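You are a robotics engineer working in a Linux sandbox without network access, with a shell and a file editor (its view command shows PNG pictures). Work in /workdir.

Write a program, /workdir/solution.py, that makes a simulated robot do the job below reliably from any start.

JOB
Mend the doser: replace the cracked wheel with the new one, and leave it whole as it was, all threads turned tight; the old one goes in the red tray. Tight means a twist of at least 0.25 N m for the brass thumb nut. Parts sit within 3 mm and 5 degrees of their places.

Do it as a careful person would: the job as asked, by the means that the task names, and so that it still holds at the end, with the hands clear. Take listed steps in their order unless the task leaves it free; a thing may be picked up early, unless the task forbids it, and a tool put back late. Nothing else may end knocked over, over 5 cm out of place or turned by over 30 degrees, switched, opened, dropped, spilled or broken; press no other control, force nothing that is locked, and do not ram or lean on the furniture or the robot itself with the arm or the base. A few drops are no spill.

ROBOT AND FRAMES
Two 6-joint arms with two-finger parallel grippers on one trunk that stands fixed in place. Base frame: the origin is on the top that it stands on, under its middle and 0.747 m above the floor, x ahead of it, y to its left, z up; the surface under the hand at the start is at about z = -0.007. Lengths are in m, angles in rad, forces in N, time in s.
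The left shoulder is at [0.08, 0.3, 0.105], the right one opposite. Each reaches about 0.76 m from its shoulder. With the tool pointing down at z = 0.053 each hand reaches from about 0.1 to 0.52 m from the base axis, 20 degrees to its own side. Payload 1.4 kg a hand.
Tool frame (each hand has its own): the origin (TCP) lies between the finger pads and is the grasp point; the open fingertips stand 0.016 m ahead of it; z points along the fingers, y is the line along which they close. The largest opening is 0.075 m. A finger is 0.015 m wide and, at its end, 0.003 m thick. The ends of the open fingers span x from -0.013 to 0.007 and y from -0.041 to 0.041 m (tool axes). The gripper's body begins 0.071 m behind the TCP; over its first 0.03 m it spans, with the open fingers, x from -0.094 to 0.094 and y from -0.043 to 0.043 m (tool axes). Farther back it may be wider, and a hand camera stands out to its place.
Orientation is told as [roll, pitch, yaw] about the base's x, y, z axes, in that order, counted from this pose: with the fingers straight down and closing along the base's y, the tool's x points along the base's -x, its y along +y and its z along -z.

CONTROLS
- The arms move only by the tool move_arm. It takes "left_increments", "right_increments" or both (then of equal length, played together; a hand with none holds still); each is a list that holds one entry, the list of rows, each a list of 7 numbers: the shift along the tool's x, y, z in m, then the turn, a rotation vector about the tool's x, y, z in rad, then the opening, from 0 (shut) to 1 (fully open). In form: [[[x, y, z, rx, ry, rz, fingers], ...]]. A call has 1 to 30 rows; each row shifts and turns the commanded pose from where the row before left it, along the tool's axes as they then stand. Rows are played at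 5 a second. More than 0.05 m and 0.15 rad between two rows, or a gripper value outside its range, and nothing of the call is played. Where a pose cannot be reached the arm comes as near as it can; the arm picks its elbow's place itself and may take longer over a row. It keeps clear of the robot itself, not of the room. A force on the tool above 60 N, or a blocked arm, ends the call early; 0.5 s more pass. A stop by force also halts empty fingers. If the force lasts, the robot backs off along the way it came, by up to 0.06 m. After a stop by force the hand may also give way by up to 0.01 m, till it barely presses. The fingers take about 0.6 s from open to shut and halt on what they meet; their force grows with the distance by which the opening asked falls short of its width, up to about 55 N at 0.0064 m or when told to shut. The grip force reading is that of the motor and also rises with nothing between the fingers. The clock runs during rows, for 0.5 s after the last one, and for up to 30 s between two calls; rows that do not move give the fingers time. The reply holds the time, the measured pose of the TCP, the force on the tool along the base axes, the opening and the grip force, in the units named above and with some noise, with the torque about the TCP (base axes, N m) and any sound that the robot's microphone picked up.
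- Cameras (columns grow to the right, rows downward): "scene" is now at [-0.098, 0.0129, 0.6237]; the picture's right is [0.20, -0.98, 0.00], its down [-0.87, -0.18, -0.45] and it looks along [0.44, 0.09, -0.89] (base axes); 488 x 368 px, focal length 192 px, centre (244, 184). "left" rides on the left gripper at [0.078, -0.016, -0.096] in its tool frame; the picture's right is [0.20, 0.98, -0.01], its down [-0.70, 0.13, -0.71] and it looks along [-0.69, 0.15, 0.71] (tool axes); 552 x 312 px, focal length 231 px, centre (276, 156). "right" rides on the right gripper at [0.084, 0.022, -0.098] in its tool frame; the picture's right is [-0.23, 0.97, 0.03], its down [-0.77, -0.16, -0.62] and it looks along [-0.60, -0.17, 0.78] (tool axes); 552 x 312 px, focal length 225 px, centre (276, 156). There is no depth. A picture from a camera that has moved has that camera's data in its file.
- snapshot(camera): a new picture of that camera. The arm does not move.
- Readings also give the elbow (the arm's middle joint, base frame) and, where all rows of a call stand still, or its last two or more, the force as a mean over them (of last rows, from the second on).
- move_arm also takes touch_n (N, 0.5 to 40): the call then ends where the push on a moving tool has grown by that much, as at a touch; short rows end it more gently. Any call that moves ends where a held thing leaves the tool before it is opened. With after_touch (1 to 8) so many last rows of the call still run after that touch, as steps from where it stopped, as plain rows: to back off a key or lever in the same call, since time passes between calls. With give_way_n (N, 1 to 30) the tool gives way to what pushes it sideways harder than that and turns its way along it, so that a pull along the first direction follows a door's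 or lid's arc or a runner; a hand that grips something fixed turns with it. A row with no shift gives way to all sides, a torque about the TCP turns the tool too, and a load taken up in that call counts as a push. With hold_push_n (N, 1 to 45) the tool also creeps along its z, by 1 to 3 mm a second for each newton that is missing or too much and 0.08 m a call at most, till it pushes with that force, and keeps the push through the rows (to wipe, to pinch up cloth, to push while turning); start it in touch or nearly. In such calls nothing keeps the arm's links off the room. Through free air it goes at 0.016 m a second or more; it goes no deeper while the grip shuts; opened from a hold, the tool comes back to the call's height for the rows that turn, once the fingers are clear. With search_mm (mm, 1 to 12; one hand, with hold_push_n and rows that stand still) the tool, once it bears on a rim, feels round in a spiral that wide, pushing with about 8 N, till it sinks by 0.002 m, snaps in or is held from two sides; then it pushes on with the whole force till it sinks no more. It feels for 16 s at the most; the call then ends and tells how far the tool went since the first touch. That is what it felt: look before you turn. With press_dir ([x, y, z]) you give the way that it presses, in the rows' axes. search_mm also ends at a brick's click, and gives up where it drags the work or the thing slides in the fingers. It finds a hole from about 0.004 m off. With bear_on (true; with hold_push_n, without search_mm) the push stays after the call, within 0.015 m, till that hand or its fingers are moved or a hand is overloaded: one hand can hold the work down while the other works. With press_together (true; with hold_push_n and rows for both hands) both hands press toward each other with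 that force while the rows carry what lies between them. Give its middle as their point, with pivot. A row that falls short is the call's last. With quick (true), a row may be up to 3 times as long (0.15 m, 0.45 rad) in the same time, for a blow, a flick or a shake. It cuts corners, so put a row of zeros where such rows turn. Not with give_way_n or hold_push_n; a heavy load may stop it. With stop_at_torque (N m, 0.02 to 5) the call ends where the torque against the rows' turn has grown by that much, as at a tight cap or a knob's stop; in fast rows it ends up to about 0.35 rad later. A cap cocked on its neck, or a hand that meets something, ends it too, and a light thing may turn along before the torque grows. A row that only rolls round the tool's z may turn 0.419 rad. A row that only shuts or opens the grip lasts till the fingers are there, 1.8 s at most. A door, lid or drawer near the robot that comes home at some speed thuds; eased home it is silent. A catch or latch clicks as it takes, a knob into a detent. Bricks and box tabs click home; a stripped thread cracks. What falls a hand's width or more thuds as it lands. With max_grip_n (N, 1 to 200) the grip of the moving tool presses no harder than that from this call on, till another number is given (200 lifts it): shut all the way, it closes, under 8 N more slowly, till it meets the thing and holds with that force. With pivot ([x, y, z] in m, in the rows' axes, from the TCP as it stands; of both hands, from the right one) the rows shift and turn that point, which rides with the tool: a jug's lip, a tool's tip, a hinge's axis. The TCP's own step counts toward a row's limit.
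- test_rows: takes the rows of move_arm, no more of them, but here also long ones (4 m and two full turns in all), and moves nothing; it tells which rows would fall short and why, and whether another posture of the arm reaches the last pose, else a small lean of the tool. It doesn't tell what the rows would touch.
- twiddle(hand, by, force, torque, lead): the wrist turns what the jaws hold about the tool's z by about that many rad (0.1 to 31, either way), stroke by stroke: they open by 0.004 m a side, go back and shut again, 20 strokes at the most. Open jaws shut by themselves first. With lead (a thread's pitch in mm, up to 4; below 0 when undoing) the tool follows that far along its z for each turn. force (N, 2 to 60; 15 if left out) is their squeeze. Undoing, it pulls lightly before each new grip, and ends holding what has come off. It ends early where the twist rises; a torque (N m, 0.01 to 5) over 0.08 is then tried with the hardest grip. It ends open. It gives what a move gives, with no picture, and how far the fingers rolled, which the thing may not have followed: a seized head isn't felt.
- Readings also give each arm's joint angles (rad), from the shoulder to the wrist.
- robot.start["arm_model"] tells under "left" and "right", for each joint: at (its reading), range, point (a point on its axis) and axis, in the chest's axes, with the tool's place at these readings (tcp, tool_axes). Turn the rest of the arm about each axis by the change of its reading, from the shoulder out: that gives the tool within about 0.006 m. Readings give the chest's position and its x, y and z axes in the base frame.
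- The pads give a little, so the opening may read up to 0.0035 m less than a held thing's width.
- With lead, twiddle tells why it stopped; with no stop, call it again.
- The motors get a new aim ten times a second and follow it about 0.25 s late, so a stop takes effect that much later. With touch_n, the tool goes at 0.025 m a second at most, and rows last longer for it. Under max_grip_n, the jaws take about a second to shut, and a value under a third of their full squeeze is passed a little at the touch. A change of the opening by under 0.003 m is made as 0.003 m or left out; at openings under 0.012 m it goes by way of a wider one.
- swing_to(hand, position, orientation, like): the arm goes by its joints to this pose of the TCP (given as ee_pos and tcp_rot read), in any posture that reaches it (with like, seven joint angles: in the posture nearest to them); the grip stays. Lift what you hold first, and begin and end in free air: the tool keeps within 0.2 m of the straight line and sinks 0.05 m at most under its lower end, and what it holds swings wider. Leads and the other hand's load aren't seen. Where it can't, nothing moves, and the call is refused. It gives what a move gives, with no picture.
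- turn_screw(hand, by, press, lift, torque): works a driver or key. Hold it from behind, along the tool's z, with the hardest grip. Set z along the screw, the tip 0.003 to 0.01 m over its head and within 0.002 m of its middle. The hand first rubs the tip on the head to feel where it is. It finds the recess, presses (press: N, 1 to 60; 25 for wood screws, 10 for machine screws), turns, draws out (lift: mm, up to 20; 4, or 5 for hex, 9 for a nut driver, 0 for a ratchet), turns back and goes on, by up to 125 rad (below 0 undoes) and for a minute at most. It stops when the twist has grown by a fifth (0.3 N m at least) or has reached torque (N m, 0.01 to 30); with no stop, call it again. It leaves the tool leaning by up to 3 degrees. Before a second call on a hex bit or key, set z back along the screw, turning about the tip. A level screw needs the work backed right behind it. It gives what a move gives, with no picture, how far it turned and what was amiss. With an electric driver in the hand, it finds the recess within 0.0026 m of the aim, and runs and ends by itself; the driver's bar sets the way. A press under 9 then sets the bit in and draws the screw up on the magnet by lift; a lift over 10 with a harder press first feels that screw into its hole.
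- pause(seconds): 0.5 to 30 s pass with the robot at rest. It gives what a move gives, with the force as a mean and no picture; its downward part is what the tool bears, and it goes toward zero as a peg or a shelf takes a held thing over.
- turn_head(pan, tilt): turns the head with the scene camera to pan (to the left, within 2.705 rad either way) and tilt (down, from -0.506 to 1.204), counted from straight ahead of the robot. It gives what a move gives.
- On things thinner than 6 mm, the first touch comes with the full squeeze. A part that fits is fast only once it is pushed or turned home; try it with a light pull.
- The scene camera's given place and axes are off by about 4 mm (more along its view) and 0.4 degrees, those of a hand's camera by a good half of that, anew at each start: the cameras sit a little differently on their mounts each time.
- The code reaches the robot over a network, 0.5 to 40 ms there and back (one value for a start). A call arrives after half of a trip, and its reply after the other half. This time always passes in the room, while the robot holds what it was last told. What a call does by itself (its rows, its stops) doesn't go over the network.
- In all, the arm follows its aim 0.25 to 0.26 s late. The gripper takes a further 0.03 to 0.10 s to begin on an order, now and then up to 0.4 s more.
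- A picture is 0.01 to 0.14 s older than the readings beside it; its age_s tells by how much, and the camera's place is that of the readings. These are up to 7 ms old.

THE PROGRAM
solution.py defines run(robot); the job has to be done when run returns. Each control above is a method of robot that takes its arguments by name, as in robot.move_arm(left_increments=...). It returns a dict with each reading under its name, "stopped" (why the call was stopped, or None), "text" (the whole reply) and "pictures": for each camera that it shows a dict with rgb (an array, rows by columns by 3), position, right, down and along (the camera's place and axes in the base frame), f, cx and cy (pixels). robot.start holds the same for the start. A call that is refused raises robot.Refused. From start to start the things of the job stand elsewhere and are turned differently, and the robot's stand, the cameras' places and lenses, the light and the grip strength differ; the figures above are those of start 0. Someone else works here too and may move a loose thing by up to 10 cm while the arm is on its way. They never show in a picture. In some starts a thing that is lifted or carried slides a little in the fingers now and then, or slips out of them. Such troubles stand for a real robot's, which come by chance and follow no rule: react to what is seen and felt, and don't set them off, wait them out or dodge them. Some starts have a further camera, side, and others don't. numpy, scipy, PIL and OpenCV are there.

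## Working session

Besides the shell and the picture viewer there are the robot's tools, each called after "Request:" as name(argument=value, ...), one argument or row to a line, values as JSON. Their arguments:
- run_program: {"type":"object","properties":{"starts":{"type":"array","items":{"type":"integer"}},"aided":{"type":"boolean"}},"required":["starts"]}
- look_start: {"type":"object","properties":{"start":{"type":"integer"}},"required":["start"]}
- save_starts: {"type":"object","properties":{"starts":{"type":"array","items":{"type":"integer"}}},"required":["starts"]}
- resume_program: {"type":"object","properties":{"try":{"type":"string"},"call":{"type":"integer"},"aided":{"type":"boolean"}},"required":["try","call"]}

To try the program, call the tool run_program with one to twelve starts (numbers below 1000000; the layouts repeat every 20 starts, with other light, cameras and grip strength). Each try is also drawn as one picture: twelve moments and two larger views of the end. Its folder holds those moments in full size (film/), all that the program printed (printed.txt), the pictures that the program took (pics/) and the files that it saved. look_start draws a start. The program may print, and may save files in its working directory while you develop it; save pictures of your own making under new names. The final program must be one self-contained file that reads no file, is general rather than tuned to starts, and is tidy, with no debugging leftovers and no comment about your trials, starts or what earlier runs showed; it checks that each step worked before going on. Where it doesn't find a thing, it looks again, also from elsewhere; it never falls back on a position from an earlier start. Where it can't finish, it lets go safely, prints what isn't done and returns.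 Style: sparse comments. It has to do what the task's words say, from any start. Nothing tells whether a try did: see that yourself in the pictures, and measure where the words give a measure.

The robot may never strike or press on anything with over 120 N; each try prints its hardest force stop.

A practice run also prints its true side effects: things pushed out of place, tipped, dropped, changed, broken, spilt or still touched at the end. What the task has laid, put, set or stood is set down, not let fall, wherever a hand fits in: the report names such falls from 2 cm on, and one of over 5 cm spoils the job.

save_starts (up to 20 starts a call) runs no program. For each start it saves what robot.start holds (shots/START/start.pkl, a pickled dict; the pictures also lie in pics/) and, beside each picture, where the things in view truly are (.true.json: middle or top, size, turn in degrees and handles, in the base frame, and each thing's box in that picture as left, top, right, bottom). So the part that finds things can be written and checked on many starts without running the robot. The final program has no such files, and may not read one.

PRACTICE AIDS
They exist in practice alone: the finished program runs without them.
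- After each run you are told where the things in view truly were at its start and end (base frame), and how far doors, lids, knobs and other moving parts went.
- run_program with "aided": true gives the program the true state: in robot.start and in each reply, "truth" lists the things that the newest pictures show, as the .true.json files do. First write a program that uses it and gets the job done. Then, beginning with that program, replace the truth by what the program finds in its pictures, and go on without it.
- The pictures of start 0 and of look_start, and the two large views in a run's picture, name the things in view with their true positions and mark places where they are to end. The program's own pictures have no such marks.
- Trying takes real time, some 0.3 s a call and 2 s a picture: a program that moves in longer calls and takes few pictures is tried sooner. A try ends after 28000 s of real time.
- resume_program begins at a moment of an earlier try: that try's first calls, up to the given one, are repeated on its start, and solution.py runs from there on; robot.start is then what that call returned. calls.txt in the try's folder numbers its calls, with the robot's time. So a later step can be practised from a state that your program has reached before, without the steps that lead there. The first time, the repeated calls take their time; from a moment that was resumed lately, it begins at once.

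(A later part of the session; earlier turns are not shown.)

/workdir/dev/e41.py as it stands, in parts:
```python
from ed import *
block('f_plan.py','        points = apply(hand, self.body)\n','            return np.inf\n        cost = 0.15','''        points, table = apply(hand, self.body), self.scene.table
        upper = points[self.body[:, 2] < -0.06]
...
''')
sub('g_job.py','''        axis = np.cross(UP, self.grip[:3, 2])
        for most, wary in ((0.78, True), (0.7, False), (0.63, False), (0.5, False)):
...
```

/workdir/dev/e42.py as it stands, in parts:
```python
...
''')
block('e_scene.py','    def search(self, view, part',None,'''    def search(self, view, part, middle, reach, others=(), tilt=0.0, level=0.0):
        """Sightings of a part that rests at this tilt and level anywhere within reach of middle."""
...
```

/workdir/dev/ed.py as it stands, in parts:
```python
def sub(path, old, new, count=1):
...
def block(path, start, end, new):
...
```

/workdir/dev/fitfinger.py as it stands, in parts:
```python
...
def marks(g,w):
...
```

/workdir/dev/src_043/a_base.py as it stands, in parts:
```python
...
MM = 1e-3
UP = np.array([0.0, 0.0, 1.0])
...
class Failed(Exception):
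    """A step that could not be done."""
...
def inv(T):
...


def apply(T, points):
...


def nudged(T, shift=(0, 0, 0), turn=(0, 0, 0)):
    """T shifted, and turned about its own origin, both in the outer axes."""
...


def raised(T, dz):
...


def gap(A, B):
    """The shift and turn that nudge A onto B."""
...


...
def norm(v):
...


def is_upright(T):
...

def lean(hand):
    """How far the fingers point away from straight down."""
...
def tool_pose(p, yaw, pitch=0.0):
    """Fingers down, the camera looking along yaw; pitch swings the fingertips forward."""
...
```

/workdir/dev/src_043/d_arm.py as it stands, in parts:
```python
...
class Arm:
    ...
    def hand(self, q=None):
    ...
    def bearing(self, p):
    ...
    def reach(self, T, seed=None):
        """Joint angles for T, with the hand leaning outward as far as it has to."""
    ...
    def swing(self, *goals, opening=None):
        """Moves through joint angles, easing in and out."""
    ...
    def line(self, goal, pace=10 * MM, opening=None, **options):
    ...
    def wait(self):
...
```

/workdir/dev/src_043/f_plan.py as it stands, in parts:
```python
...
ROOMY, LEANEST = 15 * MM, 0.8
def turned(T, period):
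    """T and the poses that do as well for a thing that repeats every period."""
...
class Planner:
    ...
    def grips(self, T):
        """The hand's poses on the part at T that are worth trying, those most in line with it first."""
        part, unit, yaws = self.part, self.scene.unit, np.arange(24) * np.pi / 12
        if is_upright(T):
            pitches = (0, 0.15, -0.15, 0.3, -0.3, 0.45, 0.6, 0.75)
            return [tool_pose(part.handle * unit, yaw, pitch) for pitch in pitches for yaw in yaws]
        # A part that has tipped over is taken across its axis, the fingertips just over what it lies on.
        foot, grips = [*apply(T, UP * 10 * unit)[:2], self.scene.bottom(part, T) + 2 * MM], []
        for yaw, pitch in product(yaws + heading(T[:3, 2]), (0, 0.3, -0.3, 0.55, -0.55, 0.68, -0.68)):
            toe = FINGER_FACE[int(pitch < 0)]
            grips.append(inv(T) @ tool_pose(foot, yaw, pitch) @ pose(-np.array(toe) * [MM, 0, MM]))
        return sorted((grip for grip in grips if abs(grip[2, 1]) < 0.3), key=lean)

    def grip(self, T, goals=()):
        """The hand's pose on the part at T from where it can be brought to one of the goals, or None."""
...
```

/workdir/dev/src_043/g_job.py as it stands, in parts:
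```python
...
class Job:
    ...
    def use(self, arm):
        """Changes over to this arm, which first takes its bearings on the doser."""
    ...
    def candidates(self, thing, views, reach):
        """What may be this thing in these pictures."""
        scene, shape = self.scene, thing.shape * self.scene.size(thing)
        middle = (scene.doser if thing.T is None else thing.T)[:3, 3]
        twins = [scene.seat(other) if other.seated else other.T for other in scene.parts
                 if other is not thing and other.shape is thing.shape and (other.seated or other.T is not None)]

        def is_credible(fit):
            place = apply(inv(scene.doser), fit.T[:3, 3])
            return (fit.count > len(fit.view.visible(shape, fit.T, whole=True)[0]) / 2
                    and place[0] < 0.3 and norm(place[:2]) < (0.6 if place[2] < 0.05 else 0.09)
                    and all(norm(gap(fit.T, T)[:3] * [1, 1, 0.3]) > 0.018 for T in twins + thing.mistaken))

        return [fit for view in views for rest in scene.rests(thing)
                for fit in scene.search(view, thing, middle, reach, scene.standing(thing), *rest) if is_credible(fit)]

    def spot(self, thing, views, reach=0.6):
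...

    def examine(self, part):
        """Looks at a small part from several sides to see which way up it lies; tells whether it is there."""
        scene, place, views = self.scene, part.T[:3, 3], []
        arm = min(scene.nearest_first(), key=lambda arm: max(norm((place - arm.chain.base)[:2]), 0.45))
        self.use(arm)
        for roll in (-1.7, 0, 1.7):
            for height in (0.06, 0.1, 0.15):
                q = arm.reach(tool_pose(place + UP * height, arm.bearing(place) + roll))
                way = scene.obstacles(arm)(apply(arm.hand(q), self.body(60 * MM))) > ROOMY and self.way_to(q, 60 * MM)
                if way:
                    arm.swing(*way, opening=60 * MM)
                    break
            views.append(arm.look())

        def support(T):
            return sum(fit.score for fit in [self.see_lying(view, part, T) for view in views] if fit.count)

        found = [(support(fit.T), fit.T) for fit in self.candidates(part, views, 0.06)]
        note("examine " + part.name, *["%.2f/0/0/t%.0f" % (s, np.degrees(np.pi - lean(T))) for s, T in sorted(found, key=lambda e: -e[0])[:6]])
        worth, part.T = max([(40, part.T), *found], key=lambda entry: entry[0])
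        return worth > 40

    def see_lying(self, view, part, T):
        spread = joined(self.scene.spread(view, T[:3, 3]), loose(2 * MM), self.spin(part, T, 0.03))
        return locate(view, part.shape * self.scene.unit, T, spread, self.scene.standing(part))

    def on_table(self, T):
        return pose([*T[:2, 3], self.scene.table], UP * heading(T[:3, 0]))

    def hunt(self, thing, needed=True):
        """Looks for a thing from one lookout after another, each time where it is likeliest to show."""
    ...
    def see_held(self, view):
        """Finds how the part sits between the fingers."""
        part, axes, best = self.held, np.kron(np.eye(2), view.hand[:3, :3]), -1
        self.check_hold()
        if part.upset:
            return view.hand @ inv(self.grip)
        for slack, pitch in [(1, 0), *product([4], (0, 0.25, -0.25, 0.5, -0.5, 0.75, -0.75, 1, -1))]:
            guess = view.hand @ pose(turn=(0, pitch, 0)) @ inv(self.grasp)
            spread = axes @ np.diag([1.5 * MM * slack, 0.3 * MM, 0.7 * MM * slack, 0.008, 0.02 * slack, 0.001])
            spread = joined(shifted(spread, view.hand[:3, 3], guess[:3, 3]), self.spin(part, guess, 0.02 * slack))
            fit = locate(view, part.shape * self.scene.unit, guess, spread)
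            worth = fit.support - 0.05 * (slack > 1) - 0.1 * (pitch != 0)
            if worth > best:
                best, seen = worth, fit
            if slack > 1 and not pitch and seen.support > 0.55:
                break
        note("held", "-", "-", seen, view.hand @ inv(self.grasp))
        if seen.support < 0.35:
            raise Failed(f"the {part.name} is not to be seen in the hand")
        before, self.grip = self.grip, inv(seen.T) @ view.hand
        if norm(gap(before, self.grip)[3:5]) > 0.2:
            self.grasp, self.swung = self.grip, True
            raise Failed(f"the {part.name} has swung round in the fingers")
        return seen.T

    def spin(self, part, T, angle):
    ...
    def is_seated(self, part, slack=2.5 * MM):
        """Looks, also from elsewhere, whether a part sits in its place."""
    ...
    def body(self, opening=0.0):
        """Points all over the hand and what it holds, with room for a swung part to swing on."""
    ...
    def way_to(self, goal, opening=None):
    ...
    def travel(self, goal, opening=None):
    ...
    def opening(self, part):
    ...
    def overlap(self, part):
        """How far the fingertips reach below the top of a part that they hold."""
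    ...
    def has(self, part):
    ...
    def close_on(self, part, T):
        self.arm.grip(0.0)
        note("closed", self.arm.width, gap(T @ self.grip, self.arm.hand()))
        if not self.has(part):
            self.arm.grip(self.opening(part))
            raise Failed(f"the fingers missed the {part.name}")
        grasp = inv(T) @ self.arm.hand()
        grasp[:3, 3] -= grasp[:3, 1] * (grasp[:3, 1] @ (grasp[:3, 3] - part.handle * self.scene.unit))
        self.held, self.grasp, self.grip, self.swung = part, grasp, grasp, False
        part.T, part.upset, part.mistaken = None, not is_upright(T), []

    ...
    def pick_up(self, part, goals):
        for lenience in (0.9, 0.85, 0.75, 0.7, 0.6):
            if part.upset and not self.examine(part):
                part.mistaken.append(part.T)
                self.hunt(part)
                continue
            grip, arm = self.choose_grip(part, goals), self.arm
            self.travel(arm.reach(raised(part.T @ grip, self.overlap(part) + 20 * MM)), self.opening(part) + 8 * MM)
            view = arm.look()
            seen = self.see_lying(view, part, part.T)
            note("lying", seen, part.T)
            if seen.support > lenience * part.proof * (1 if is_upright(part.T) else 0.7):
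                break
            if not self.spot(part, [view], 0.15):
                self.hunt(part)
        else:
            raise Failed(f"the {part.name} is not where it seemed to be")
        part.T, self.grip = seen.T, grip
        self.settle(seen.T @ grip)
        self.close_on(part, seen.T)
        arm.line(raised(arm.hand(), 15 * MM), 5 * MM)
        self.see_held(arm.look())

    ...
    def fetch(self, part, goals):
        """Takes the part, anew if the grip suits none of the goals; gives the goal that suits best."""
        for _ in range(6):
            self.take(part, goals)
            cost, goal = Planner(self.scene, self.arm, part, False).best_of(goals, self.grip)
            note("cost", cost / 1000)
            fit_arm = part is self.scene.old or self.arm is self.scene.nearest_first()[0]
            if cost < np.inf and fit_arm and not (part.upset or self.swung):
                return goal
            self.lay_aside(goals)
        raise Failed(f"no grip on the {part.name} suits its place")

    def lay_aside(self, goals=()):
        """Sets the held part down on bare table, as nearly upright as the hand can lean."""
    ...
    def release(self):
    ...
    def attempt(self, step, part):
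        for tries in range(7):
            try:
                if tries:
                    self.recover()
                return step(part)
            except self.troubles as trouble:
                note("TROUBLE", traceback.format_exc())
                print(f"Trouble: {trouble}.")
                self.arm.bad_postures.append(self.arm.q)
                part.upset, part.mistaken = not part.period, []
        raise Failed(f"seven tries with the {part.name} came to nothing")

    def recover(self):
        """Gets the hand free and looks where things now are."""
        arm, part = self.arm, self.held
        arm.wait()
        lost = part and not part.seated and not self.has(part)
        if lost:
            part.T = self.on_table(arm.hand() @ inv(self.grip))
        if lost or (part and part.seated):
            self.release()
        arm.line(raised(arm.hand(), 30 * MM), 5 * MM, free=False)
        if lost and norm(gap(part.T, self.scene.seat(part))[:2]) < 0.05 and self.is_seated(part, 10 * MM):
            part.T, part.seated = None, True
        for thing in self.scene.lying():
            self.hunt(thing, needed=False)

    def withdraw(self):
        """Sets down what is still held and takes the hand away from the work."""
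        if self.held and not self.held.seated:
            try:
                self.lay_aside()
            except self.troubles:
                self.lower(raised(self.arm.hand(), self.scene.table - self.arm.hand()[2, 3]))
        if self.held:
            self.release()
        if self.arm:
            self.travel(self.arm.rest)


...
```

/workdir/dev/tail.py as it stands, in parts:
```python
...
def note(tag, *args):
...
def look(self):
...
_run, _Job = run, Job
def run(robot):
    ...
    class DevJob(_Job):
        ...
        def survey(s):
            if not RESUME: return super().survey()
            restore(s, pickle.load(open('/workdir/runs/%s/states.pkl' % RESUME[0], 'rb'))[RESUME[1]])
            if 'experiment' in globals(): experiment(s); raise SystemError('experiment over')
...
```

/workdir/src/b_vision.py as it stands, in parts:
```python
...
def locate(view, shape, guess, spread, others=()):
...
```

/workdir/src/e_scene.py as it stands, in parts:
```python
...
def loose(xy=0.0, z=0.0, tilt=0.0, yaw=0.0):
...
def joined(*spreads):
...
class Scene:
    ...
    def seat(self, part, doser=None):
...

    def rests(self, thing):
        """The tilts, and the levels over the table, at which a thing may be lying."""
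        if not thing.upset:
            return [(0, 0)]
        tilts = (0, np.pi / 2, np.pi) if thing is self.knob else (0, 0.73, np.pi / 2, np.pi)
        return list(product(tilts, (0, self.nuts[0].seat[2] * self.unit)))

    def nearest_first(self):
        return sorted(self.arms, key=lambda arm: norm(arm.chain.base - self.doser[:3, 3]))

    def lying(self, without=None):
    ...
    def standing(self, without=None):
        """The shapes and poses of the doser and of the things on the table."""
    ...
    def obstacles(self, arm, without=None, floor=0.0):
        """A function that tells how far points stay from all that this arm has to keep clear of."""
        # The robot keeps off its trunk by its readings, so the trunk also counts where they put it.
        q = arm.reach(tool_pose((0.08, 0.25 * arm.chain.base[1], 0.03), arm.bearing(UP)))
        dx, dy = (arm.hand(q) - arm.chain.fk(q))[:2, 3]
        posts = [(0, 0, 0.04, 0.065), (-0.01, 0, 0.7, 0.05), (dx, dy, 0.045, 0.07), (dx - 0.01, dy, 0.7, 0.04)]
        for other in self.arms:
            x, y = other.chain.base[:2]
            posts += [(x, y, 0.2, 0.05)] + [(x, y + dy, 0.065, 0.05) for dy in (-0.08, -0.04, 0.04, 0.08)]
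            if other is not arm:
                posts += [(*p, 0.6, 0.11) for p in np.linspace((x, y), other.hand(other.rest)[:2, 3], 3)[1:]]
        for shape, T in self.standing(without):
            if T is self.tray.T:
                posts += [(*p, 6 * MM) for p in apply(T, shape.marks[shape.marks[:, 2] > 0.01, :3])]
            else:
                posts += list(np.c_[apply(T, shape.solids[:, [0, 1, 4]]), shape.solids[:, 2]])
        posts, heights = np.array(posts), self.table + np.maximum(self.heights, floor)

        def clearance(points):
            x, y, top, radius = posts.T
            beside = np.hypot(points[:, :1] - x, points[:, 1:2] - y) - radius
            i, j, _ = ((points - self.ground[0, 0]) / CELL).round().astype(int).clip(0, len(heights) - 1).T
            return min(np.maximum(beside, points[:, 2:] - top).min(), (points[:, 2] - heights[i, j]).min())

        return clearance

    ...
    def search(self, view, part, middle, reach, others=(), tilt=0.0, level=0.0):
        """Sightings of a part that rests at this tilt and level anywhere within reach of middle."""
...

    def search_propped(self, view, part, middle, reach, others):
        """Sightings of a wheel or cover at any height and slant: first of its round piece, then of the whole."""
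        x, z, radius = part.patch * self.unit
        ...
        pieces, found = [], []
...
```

```bash
cd /workdir/dev && cat > e43.py <<'EOF'
from ed import *
block('e_scene.py','    def rests(self, thing):','    def nearest_first','')
sub('e_scene.py','''    def search_propped(''','''    def search_fallen(self, view, part, middle, reach, others):
        """Sightings of a part that may have landed any way up, on the table or on the doser."""
        if part.period:
            return self.search_propped(view, part, middle, reach, others)
        tilts = (0, np.pi / 2, np.pi) if part is self.knob else (0, 0.73, np.pi / 2, np.pi)
        return [fit for tilt, level in product(tilts, (0, self.nuts[0].seat[2] * self.unit))
                for fit in self.search(view, part, middle, reach, others, tilt, level)]

    def search_propped(''')
sub('g_job.py','''        return [fit for view in views for rest in scene.rests(thing)
                for fit in scene.search(view, thing, middle, reach, scene.standing(thing), *rest) if is_credible(fit)]
''','''        search, others = scene.search_fallen if thing.upset else scene.search, scene.standing(thing)
        return [fit for view in views for fit in search(view, thing, middle, reach, others) if is_credible(fit)]
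''')
sub('g_job.py','(0.6 if place[2] < 0.05 else 0.09)','(0.6 if place[2] < 0.05 or thing.period else 0.09)')
sub('e_scene.py','''        for shape, T in self.standing(without):
            if T is self.tray.T:
                posts += [(*p, 6 * MM) for p in apply(T, shape.marks[shape.marks[:, 2] > 0.01, :3])]
            else:
''','''        for shape, T in self.standing(without):
            if T is self.tray.T or T[2, 2] < 0.99 or T[2, 3] > self.table + 0.01:
                posts += [(*p, 6 * MM) for p in apply(T, shape.marks[:, :3]) if p[2] > self.table + 0.01]
            if T is not self.tray.T:
''')
sub('f_plan.py','        if is_upright(T):\n','        if part.period or is_upright(T):\n')
sub('f_plan.py','# A part that has tipped','# A small part that has tipped')
block('g_job.py','    def examine(self, part):','    def on_table','''    def examine(self, part):
        """Looks at a part from several sides to see which way up it lies; tells whether it is there."""
        scene, place, views = self.scene, part.T[:3, 3], []
        arm = min(scene.nearest_first(), key=lambda arm: max(norm((place - arm.chain.base)[:2]), 0.45))
        self.use(arm)
        for roll in (-1.7, 0, 1.7):
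            for height in (0.12, 0.15) if part.period else (0.06, 0.1, 0.15):
                q = arm.reach(tool_pose(place + UP * height, arm.bearing(place) + roll))
                way = scene.obstacles(arm)(apply(arm.hand(q), self.body(60 * MM))) > ROOMY and self.way_to(q, 60 * MM)
                if way:
                    arm.swing(*way, opening=15 * MM if part.period else 60 * MM)
                    break
            views.append(arm.look())

        def support(T):
            return sum(fit.score for fit in [self.see_lying(view, part, T) for view in views] if fit.count)

        least = 80 if part.period else 40
        found = [(support(fit.T), fit.T) for fit in self.candidates(part, views, 0.045 + 1.5 * part.radius * MM)]
        note("examine " + part.name, *["%.2f/0/0/t%.0f" % (s, np.degrees(np.pi - lean(T))) for s, T in sorted(found, key=lambda e: -e[0])[:6]])
        worth, part.T = max([(least, part.T), *found], key=lambda entry: entry[0])
        return worth > least

    def see_lying(self, view, part, T):
        turn = loose(0, MM, 0.02, 0.02) if part.upset and part.period else self.spin(part, T, 0.03)
        spread = joined(self.scene.spread(view, T[:3, 3]), loose(2 * MM), turn)
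        return locate(view, part.shape * self.scene.unit, T, spread, self.scene.standing(part))

''')
sub('g_job.py','''        if part.upset:
            return view.hand @ inv(self.grip)
''','')
sub('g_job.py','''        if seen.support < 0.35:
''','''        if part.upset and (seen.support < 0.35 or not part.period):
            return view.hand @ inv(self.grip)
        if seen.support < 0.35:
''')
sub('g_job.py','None, not is_upright(T), []','None, not (part.period or is_upright(T)), []')
sub('g_job.py','''            self.travel(arm.reach(raised(part.T @ grip, self.overlap(part) + 20 * MM)), self.opening(part) + 8 * MM)
''','''            back = (part.T[:3, 2] if part.period else UP) * (self.overlap(part) + 20 * MM)
            self.travel(arm.reach(nudged(part.T @ grip, back)), self.opening(part) + 8 * MM)
''')
sub('g_job.py','not (part.upset or self.swung):','not part.upset:')
sub('g_job.py','part.upset, part.mistaken = not part.period, []','part.upset, part.mistaken = True, []')
block('g_job.py','    def recover(self):','    def withdraw','''    def recover(self):
        """Gets the hand free and looks where things now are."""
        arm, part = self.arm, self.held
        arm.wait()
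        lost = part and not self.has(part)
        if lost:
            part.T, part.seated = self.on_table(arm.hand() @ inv(self.grip)), False
        if lost or (part and part.seated):
            self.release()
        arm.line(raised(arm.hand(), 30 * MM), 5 * MM, free=False)
        if lost and norm(gap(part.T, self.scene.seat(part))[:2]) < 0.05:
            if self.is_seated(part, (3 if part.period else 10) * MM):
                part.T, part.seated = None, True
        for thing in self.scene.lying():
            self.hunt(thing, needed=False)

''')
EOF
python e43.py
cat > x10.py <<'EOF'
def experiment(job):
    sc = job.scene; rng = np.random.default_rng(int(abs(sc.doser[0, 3]) * 1e7) % 1000 + SEED)
    def make(kind):
        st = {'drop': True}
        def drop(part):
            goal = job.fetch(part, turned(sc.seat(part), part.period)); arm = job.arm
            if st.pop('drop', None):
                way = job.way_to(arm.reach(raised(goal @ job.grip, part.depth * sc.unit + 8 * MM)))
                path = np.vstack([np.linspace(a, b, 30) for a, b in zip(way, way[1:])])
                d = np.array([norm(gap(arm.hand(q) @ inv(job.grip), goal)[:2]) for q in path])
                want = rng.uniform(*kind); k = int(np.argmin(abs(d - want)))
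                job.travel(path[k]); note('DROP', part.name, d[k])
                arm.grip(0.06)
                raise Failed('injected')
            note('RESULT', part.name)
            job.lay_aside()
        return drop
    for kind, p in (((0.05, 0.12), sc.cover), ((0.005, 0.05), sc.new), ((0.003, 0.05), sc.cover), ((0.05, 0.11), sc.new)):
        note('=== step', 0, p.name)
        _Job.attempt(job, make(kind), p)
SEED = 0
EOF
cd ..; sed -i "s#open('/workdir/runs/%s/states.pkl' % RESUME\[0\], 'rb')#open('/workdir/runs/%s/states.pkl' % RESUME[0], 'rb')#" dev/tail.py
cat > dev/x11.py <<'EOF'
_steps0 = _Job.steps
_Job.steps = lambda job: _steps0(job)[:5] + [('drops', lambda part: experiment2(job), job.scene.new)]
_attempt0 = _Job.attempt
def experiment2(job):
    try: experiment(job)
    except Failed as e: print('GAVE UP', e)
EOF
cat dev/x10.py dev/x11.py > dev/x12.py; ./build.sh None None dev/x12.py
```

```text
(no output)
```

Request:
run_program(
  starts=[320,321,322,323,325,326],
  aided=true,
)

```text
start 320: the program ran to its end; ended at 1256 s after 679 calls; force stops 0; side effects: none; picture: runs/044_start320/film.png
truly, at the start (base frame, m): doser cover middle [0.304, 0.076, 0.088], turned -134.0 degrees; red tray top [0.477, 0.322, -0.003], turned -132.0 degrees; red tray middle [0.477, 0.322, 0.006], turned -132.0 degrees; leaflet middle [0.599, -0.124, 0.13], turned -137.0 degrees
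truly, at the end (base frame, m): new wheel middle [0.192, 0.157, 0.013], turned -102.0 degrees; brass thumb nut middle [0.228, 0.224, 0.001], turned 59.0 degrees; brass thumb nut middle [0.16, 0.122, 0.001], turned -43.0 degrees; red tray middle [0.477, 0.322, 0.006], turned -132.0 degrees; leaflet middle [0.599, -0.124, 0.13], turned -137.0 degrees
Trouble: injected.
Trouble: injected.
Trouble: injected.
Trouble: injected.
Trouble: the fingers missed the new wheel.
Trouble: the fingers missed the new wheel.
Trouble: the fingers missed the new wheel.
Trouble: the fingers missed the new wheel.
Trouble: the fingers missed the new wheel.
Trouble: the fingers missed the new wheel.
GAVE UP seven tries with the new wheel came to nothing
The doser is mended.
calls 679 pics 188 clock 1256.1 real 1776

start 321: the program ran to its end; ended at 968 s after 522 calls; force stops 0; side effects: none; picture: runs/044_start321/film.png
truly, at the start (base frame, m): new wheel middle [0.37, -0.314, 0.01], turned 57.0 degrees; leaflet middle [0.609, 0.066, 0.134], turned -69.0 degrees
truly, at the end (base frame, m): new wheel middle [0.17, -0.212, 0.013], turned 64.0 degrees; doser cover middle [0.26, -0.476, 0.02], turned -90.0 degrees; brass thumb nut middle [0.278, -0.234, 0.002], turned 58.0 degrees; brass thumb nut middle [0.182, -0.107, 0.002], turned -119.0 degrees; black doser knob middle [0.171, -0.018, 0.006], turned -170.0 degrees; cracked wheel middle [0.254, 0.209, 0.014], turned -63.0 degrees; red tray top [0.255, 0.205, -0.002], turned -92.0 degrees; red tray middle [0.255, 0.205, 0.007], turned -92.0 degrees
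Trouble: injected.
Trouble: injected.
Trouble: the fingers missed the new wheel.
Trouble: the fingers missed the new wheel.
Trouble: the fingers missed the new wheel.
Trouble: the fingers missed the new wheel.
Trouble: the fingers missed the new wheel.
Trouble: the fingers missed the new wheel.
GAVE UP seven tries with the new wheel came to nothing
The doser is mended.
calls 522 pics 120 clock 968.1 real 1406

start 322: the program ran to its end; ended at 1445 s after 630 calls; force stops 0; side effects: none; picture: runs/044_start322/film.png
truly, at the start (base frame, m): new wheel middle [0.177, 0.238, 0.012], turned -133.0 degrees; doser cover middle [0.348, 0.234, 0.091], turned -129.0 degrees; brass thumb nut middle [0.396, 0.293, 0.076], turned -129.0 degrees; brass thumb nut middle [0.299, 0.175, 0.076], turned -129.0 degrees; black doser knob middle [0.347, 0.234, 0.097], turned -129.0 degrees; cracked wheel middle [0.347, 0.234, 0.068], turned -129.0 degrees; red tray top [0.482, 0.469, 0.0], turned -133.0 degrees; red tray middle [0.482, 0.469, 0.008], turned -133.0 degrees; leaflet middle [0.651, 0.121, 0.135], turned -146.0 degrees
truly, at the end (base frame, m): new wheel middle [0.125, 0.11, 0.012], turned -170.0 degrees; doser cover middle [0.409, 0.152, 0.059], turned -115.0 degrees; brass thumb nut middle [0.129, 0.028, 0.004], turned 154.0 degrees; brass thumb nut middle [0.243, 0.121, 0.004], turned 167.0 degrees; black doser knob middle [0.205, 0.073, 0.008], turned 170.0 degrees; cracked wheel middle [0.482, 0.47, 0.016], turned -122.0 degrees; red tray top [0.482, 0.469, 0.0], turned -133.0 degrees; red tray middle [0.482, 0.469, 0.008], turned -133.0 degrees
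Trouble: injected.
Trouble: injected.
Trouble: injected.
Trouble: the cover cannot be reached.
Trouble: the cover cannot be reached.
Trouble: the cover cannot be reached.
Trouble: the cover cannot be reached.
Trouble: the cover cannot be reached.
Trouble: the cover cannot be reached.
GAVE UP seven tries with the cover came to nothing
The doser is mended.
calls 630 pics 180 clock 1445.0 real 2187

start 323: the program ran to its end; ended at 1307 s after 595 calls; force stops 0; side effects: none; picture: runs/044_start323/film.png
truly, at the start (base frame, m): doser cover middle [0.199, 0.229, 0.087], turned -97.0 degrees; red tray top [0.232, 0.502, -0.005], turned -96.0 degrees; leaflet middle [0.481, 0.301, 0.131], turned -111.0 degrees; red tray middle [0.232, 0.502, 0.003], turned -96.0 degrees
truly, at the end (base frame, m): new wheel middle [0.178, 0.041, 0.008], turned -110.0 degrees; doser cover middle [0.312, 0.273, 0.052], turned -84.0 degrees; brass thumb nut middle [0.267, 0.062, -0.001], turned 5.0 degrees; brass thumb nut middle [0.236, 0.086, -0.001], turned 128.0 degrees; cracked wheel middle [0.231, 0.498, 0.012], turned -46.0 degrees; red tray top [0.232, 0.502, -0.005], turned -96.0 degrees; red tray middle [0.232, 0.502, 0.003], turned -96.0 degrees; leaflet middle [0.502, 0.304, 0.131], turned -109.0 degrees; sealed noodle cup middle [0.471, -0.622, 0.301], turned -95.0 degrees; sealed noodle cup middle [0.451, -0.788, 0.301], turned -95.0 degrees
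Trouble: injected.
Trouble: the left arm was stopped: stopped in row 6 (left hand): the held thing left the tool; the commanded pose is now the measured one.
Trouble: injected.
Trouble: the cover cannot be reached.
Trouble: the cover cannot be reached.
Trouble: the cover cannot be reached.
Trouble: the cover cannot be reached.
Trouble: the cover cannot be reached.
Trouble: the cover cannot be reached.
GAVE UP seven tries with the cover came to nothing
The doser is mended.
calls 595 pics 159 clock 1307.1 real 1917

start 325: the program ran to its end; ended at 1144 s after 612 calls; force stops 0; side effects: none; picture: runs/044_start325/film.png
truly, at the start (base frame, m): new wheel middle [0.353, -0.131, 0.014], turned 57.0 degrees; doser cover middle [0.31, -0.322, 0.091], turned 142.0 degrees; brass thumb nut middle [0.37, -0.369, 0.077], turned 142.0 degrees; black doser knob middle [0.31, -0.322, 0.097], turned 142.0 degrees; cracked wheel middle [0.31, -0.322, 0.069], turned 142.0 degrees; red tray top [0.569, -0.465, 0.002], turned 137.0 degrees; red tray middle [0.569, -0.465, 0.01], turned 137.0 degrees; leaflet middle [0.209, -0.623, 0.127], turned 137.0 degrees
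truly, at the end (base frame, m): new wheel middle [0.393, -0.246, 0.014], turned -174.0 degrees; doser cover middle [0.196, 0.002, 0.024], turned 131.0 degrees; brass thumb nut middle [0.257, -0.133, 0.005], turned -3.0 degrees; black doser knob middle [0.18, -0.172, 0.009], turned -138.0 degrees; cracked wheel middle [0.571, -0.468, 0.018], turned -94.0 degrees; red tray top [0.569, -0.465, 0.002], turned 137.0 degrees; leaflet middle [0.209, -0.623, 0.127], turned 137.0 degrees; red tray middle [0.569, -0.465, 0.01], turned 137.0 degrees
Trouble: injected.
Trouble: injected.
Trouble: the fingers missed the new wheel.
Trouble: the fingers missed the new wheel.
Trouble: the fingers missed the new wheel.
Trouble: the fingers missed the new wheel.
Trouble: the fingers missed the new wheel.
Trouble: the fingers missed the new wheel.
GAVE UP seven tries with the new wheel came to nothing
The doser is mended.
calls 612 pics 184 clock 1143.7 real 1618

start 326: the program ran to its end; ended at 764 s after 455 calls; force stops 0; side effects: none; picture: runs/044_start326/film.png
truly, at the start (base frame, m): new wheel middle [0.106, -0.11, 0.01], turned -8.0 degrees; doser cover middle [0.378, 0.149, 0.091], turned -136.0 degrees; brass thumb nut middle [0.434, 0.205, 0.076], turned -136.0 degrees; black doser knob middle [0.378, 0.15, 0.097], turned -136.0 degrees; cracked wheel middle [0.378, 0.15, 0.067], turned -136.0 degrees; red tray top [0.545, 0.34, -0.002], turned -130.0 degrees; red tray middle [0.545, 0.34, 0.006], turned -130.0 degrees; leaflet middle [0.528, -0.153, 0.127], turned -129.0 degrees
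truly, at the end (base frame, m): new wheel middle [0.28, 0.24, 0.01], turned 169.0 degrees; doser cover middle [0.309, 0.411, 0.021], turned -10.0 degrees; brass thumb nut middle [0.119, 0.053, 0.001], turned -27.0 degrees; brass thumb nut middle [0.203, 0.161, 0.001], turned -42.0 degrees; black doser knob middle [0.204, 0.074, 0.006], turned 170.0 degrees; cracked wheel middle [0.546, 0.339, 0.014], turned -80.0 degrees; red tray top [0.545, 0.34, -0.002], turned -130.0 degrees; leaflet middle [0.528, -0.153, 0.127], turned -129.0 degrees; red tray middle [0.545, 0.34, 0.006], turned -130.0 degrees; sealed noodle cup middle [0.057, -0.683, 0.304], turned -133.0 degrees
Trouble: injected.
Trouble: injected.
Trouble: injected.
Trouble: injected.
The doser is mended.
calls 455 pics 98 clock 763.8 real 1116
```

```bash
cd /workdir; ls; wc -l src/*.py; cat build.sh final.sh; ls runs 2>/dev/null | tail -20; ls dev
```

```text
__pycache__
build.sh
data
dev
final.sh
pics
runs
shots
solution.py
src
start0
summ.py
  159 src/a_base.py
  238 src/b_vision.py
   72 src/c_shapes.py
  216 src/d_arm.py
  282 src/e_scene.py
  141 src/f_plan.py
  643 src/g_job.py
 1751 total
#!/bin/bash
# build.sh [RESUME-tuple] [LAST] [extra file]
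cd /workdir; { cat src/*.py dev/tail.py; echo "RESUME=${1:-None}; LAST=${2:-None}"; [ -n "$3" ] && cat "$3"; } > solution.py; python -m py_compile solution.py
#!/bin/bash
cd /workdir; cat src/*.py | grep -vE '^\s*note\(' > solution.py; python -m py_compile solution.py; grep -nE 'note\(|traceback|pickle|open\(' solution.py; wc -l solution.py; python -m pyflakes solution.py 2>/dev/null
042_start318
042_start319
043_start320
043_start321
043_start322
043_start323
043_start324
043_start325
043_start326
043_start327
043_start328
043_start329
043_start330
043_start331
044_start320
044_start321
044_start322
044_start323
044_start325
044_start326
a_.py
an1.py
an2.py
an3.py
bundle.py
cal.pkl
cal1.py
cal2.py
cal3.py
cal4.py
collect.py
common.py
e40.py
e41.py
e42.py
e43.py
e_.py
ed.py
ev.py
exp1.py
exp2.py
fallen.py
fitfinger.py
fitwheel.py
geom.pkl
gr.py
kin.py
lg.sh
lib0.py
lib1.py
mkcache.py
mount.pkl
moved.py
rt.py
sheet.py
show.py
sight.pkl
sm.py
src_019
src_023
src_032
src_034
src_037
src_042
src_043
t1.py
t10.py
t11.py
t12.py
t13.py
t14.py
t15.py
t16.py
t17.py
t18.py
t19.py
t2.py
t20.py
t21.py
t22.py
t23.py
t3.py
t4.py
t5.py
t6.py
t7.py
t8.py
t9.py
tail.py
tk.py
tr.sh
tri.py
v.py
vis0.py
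ws.py
x1.py
x10.py
x11.py
x12.py
x2.py
x3.py
x4.py
x5.py
x6.py
x7.py
x8.py
x9.py
```

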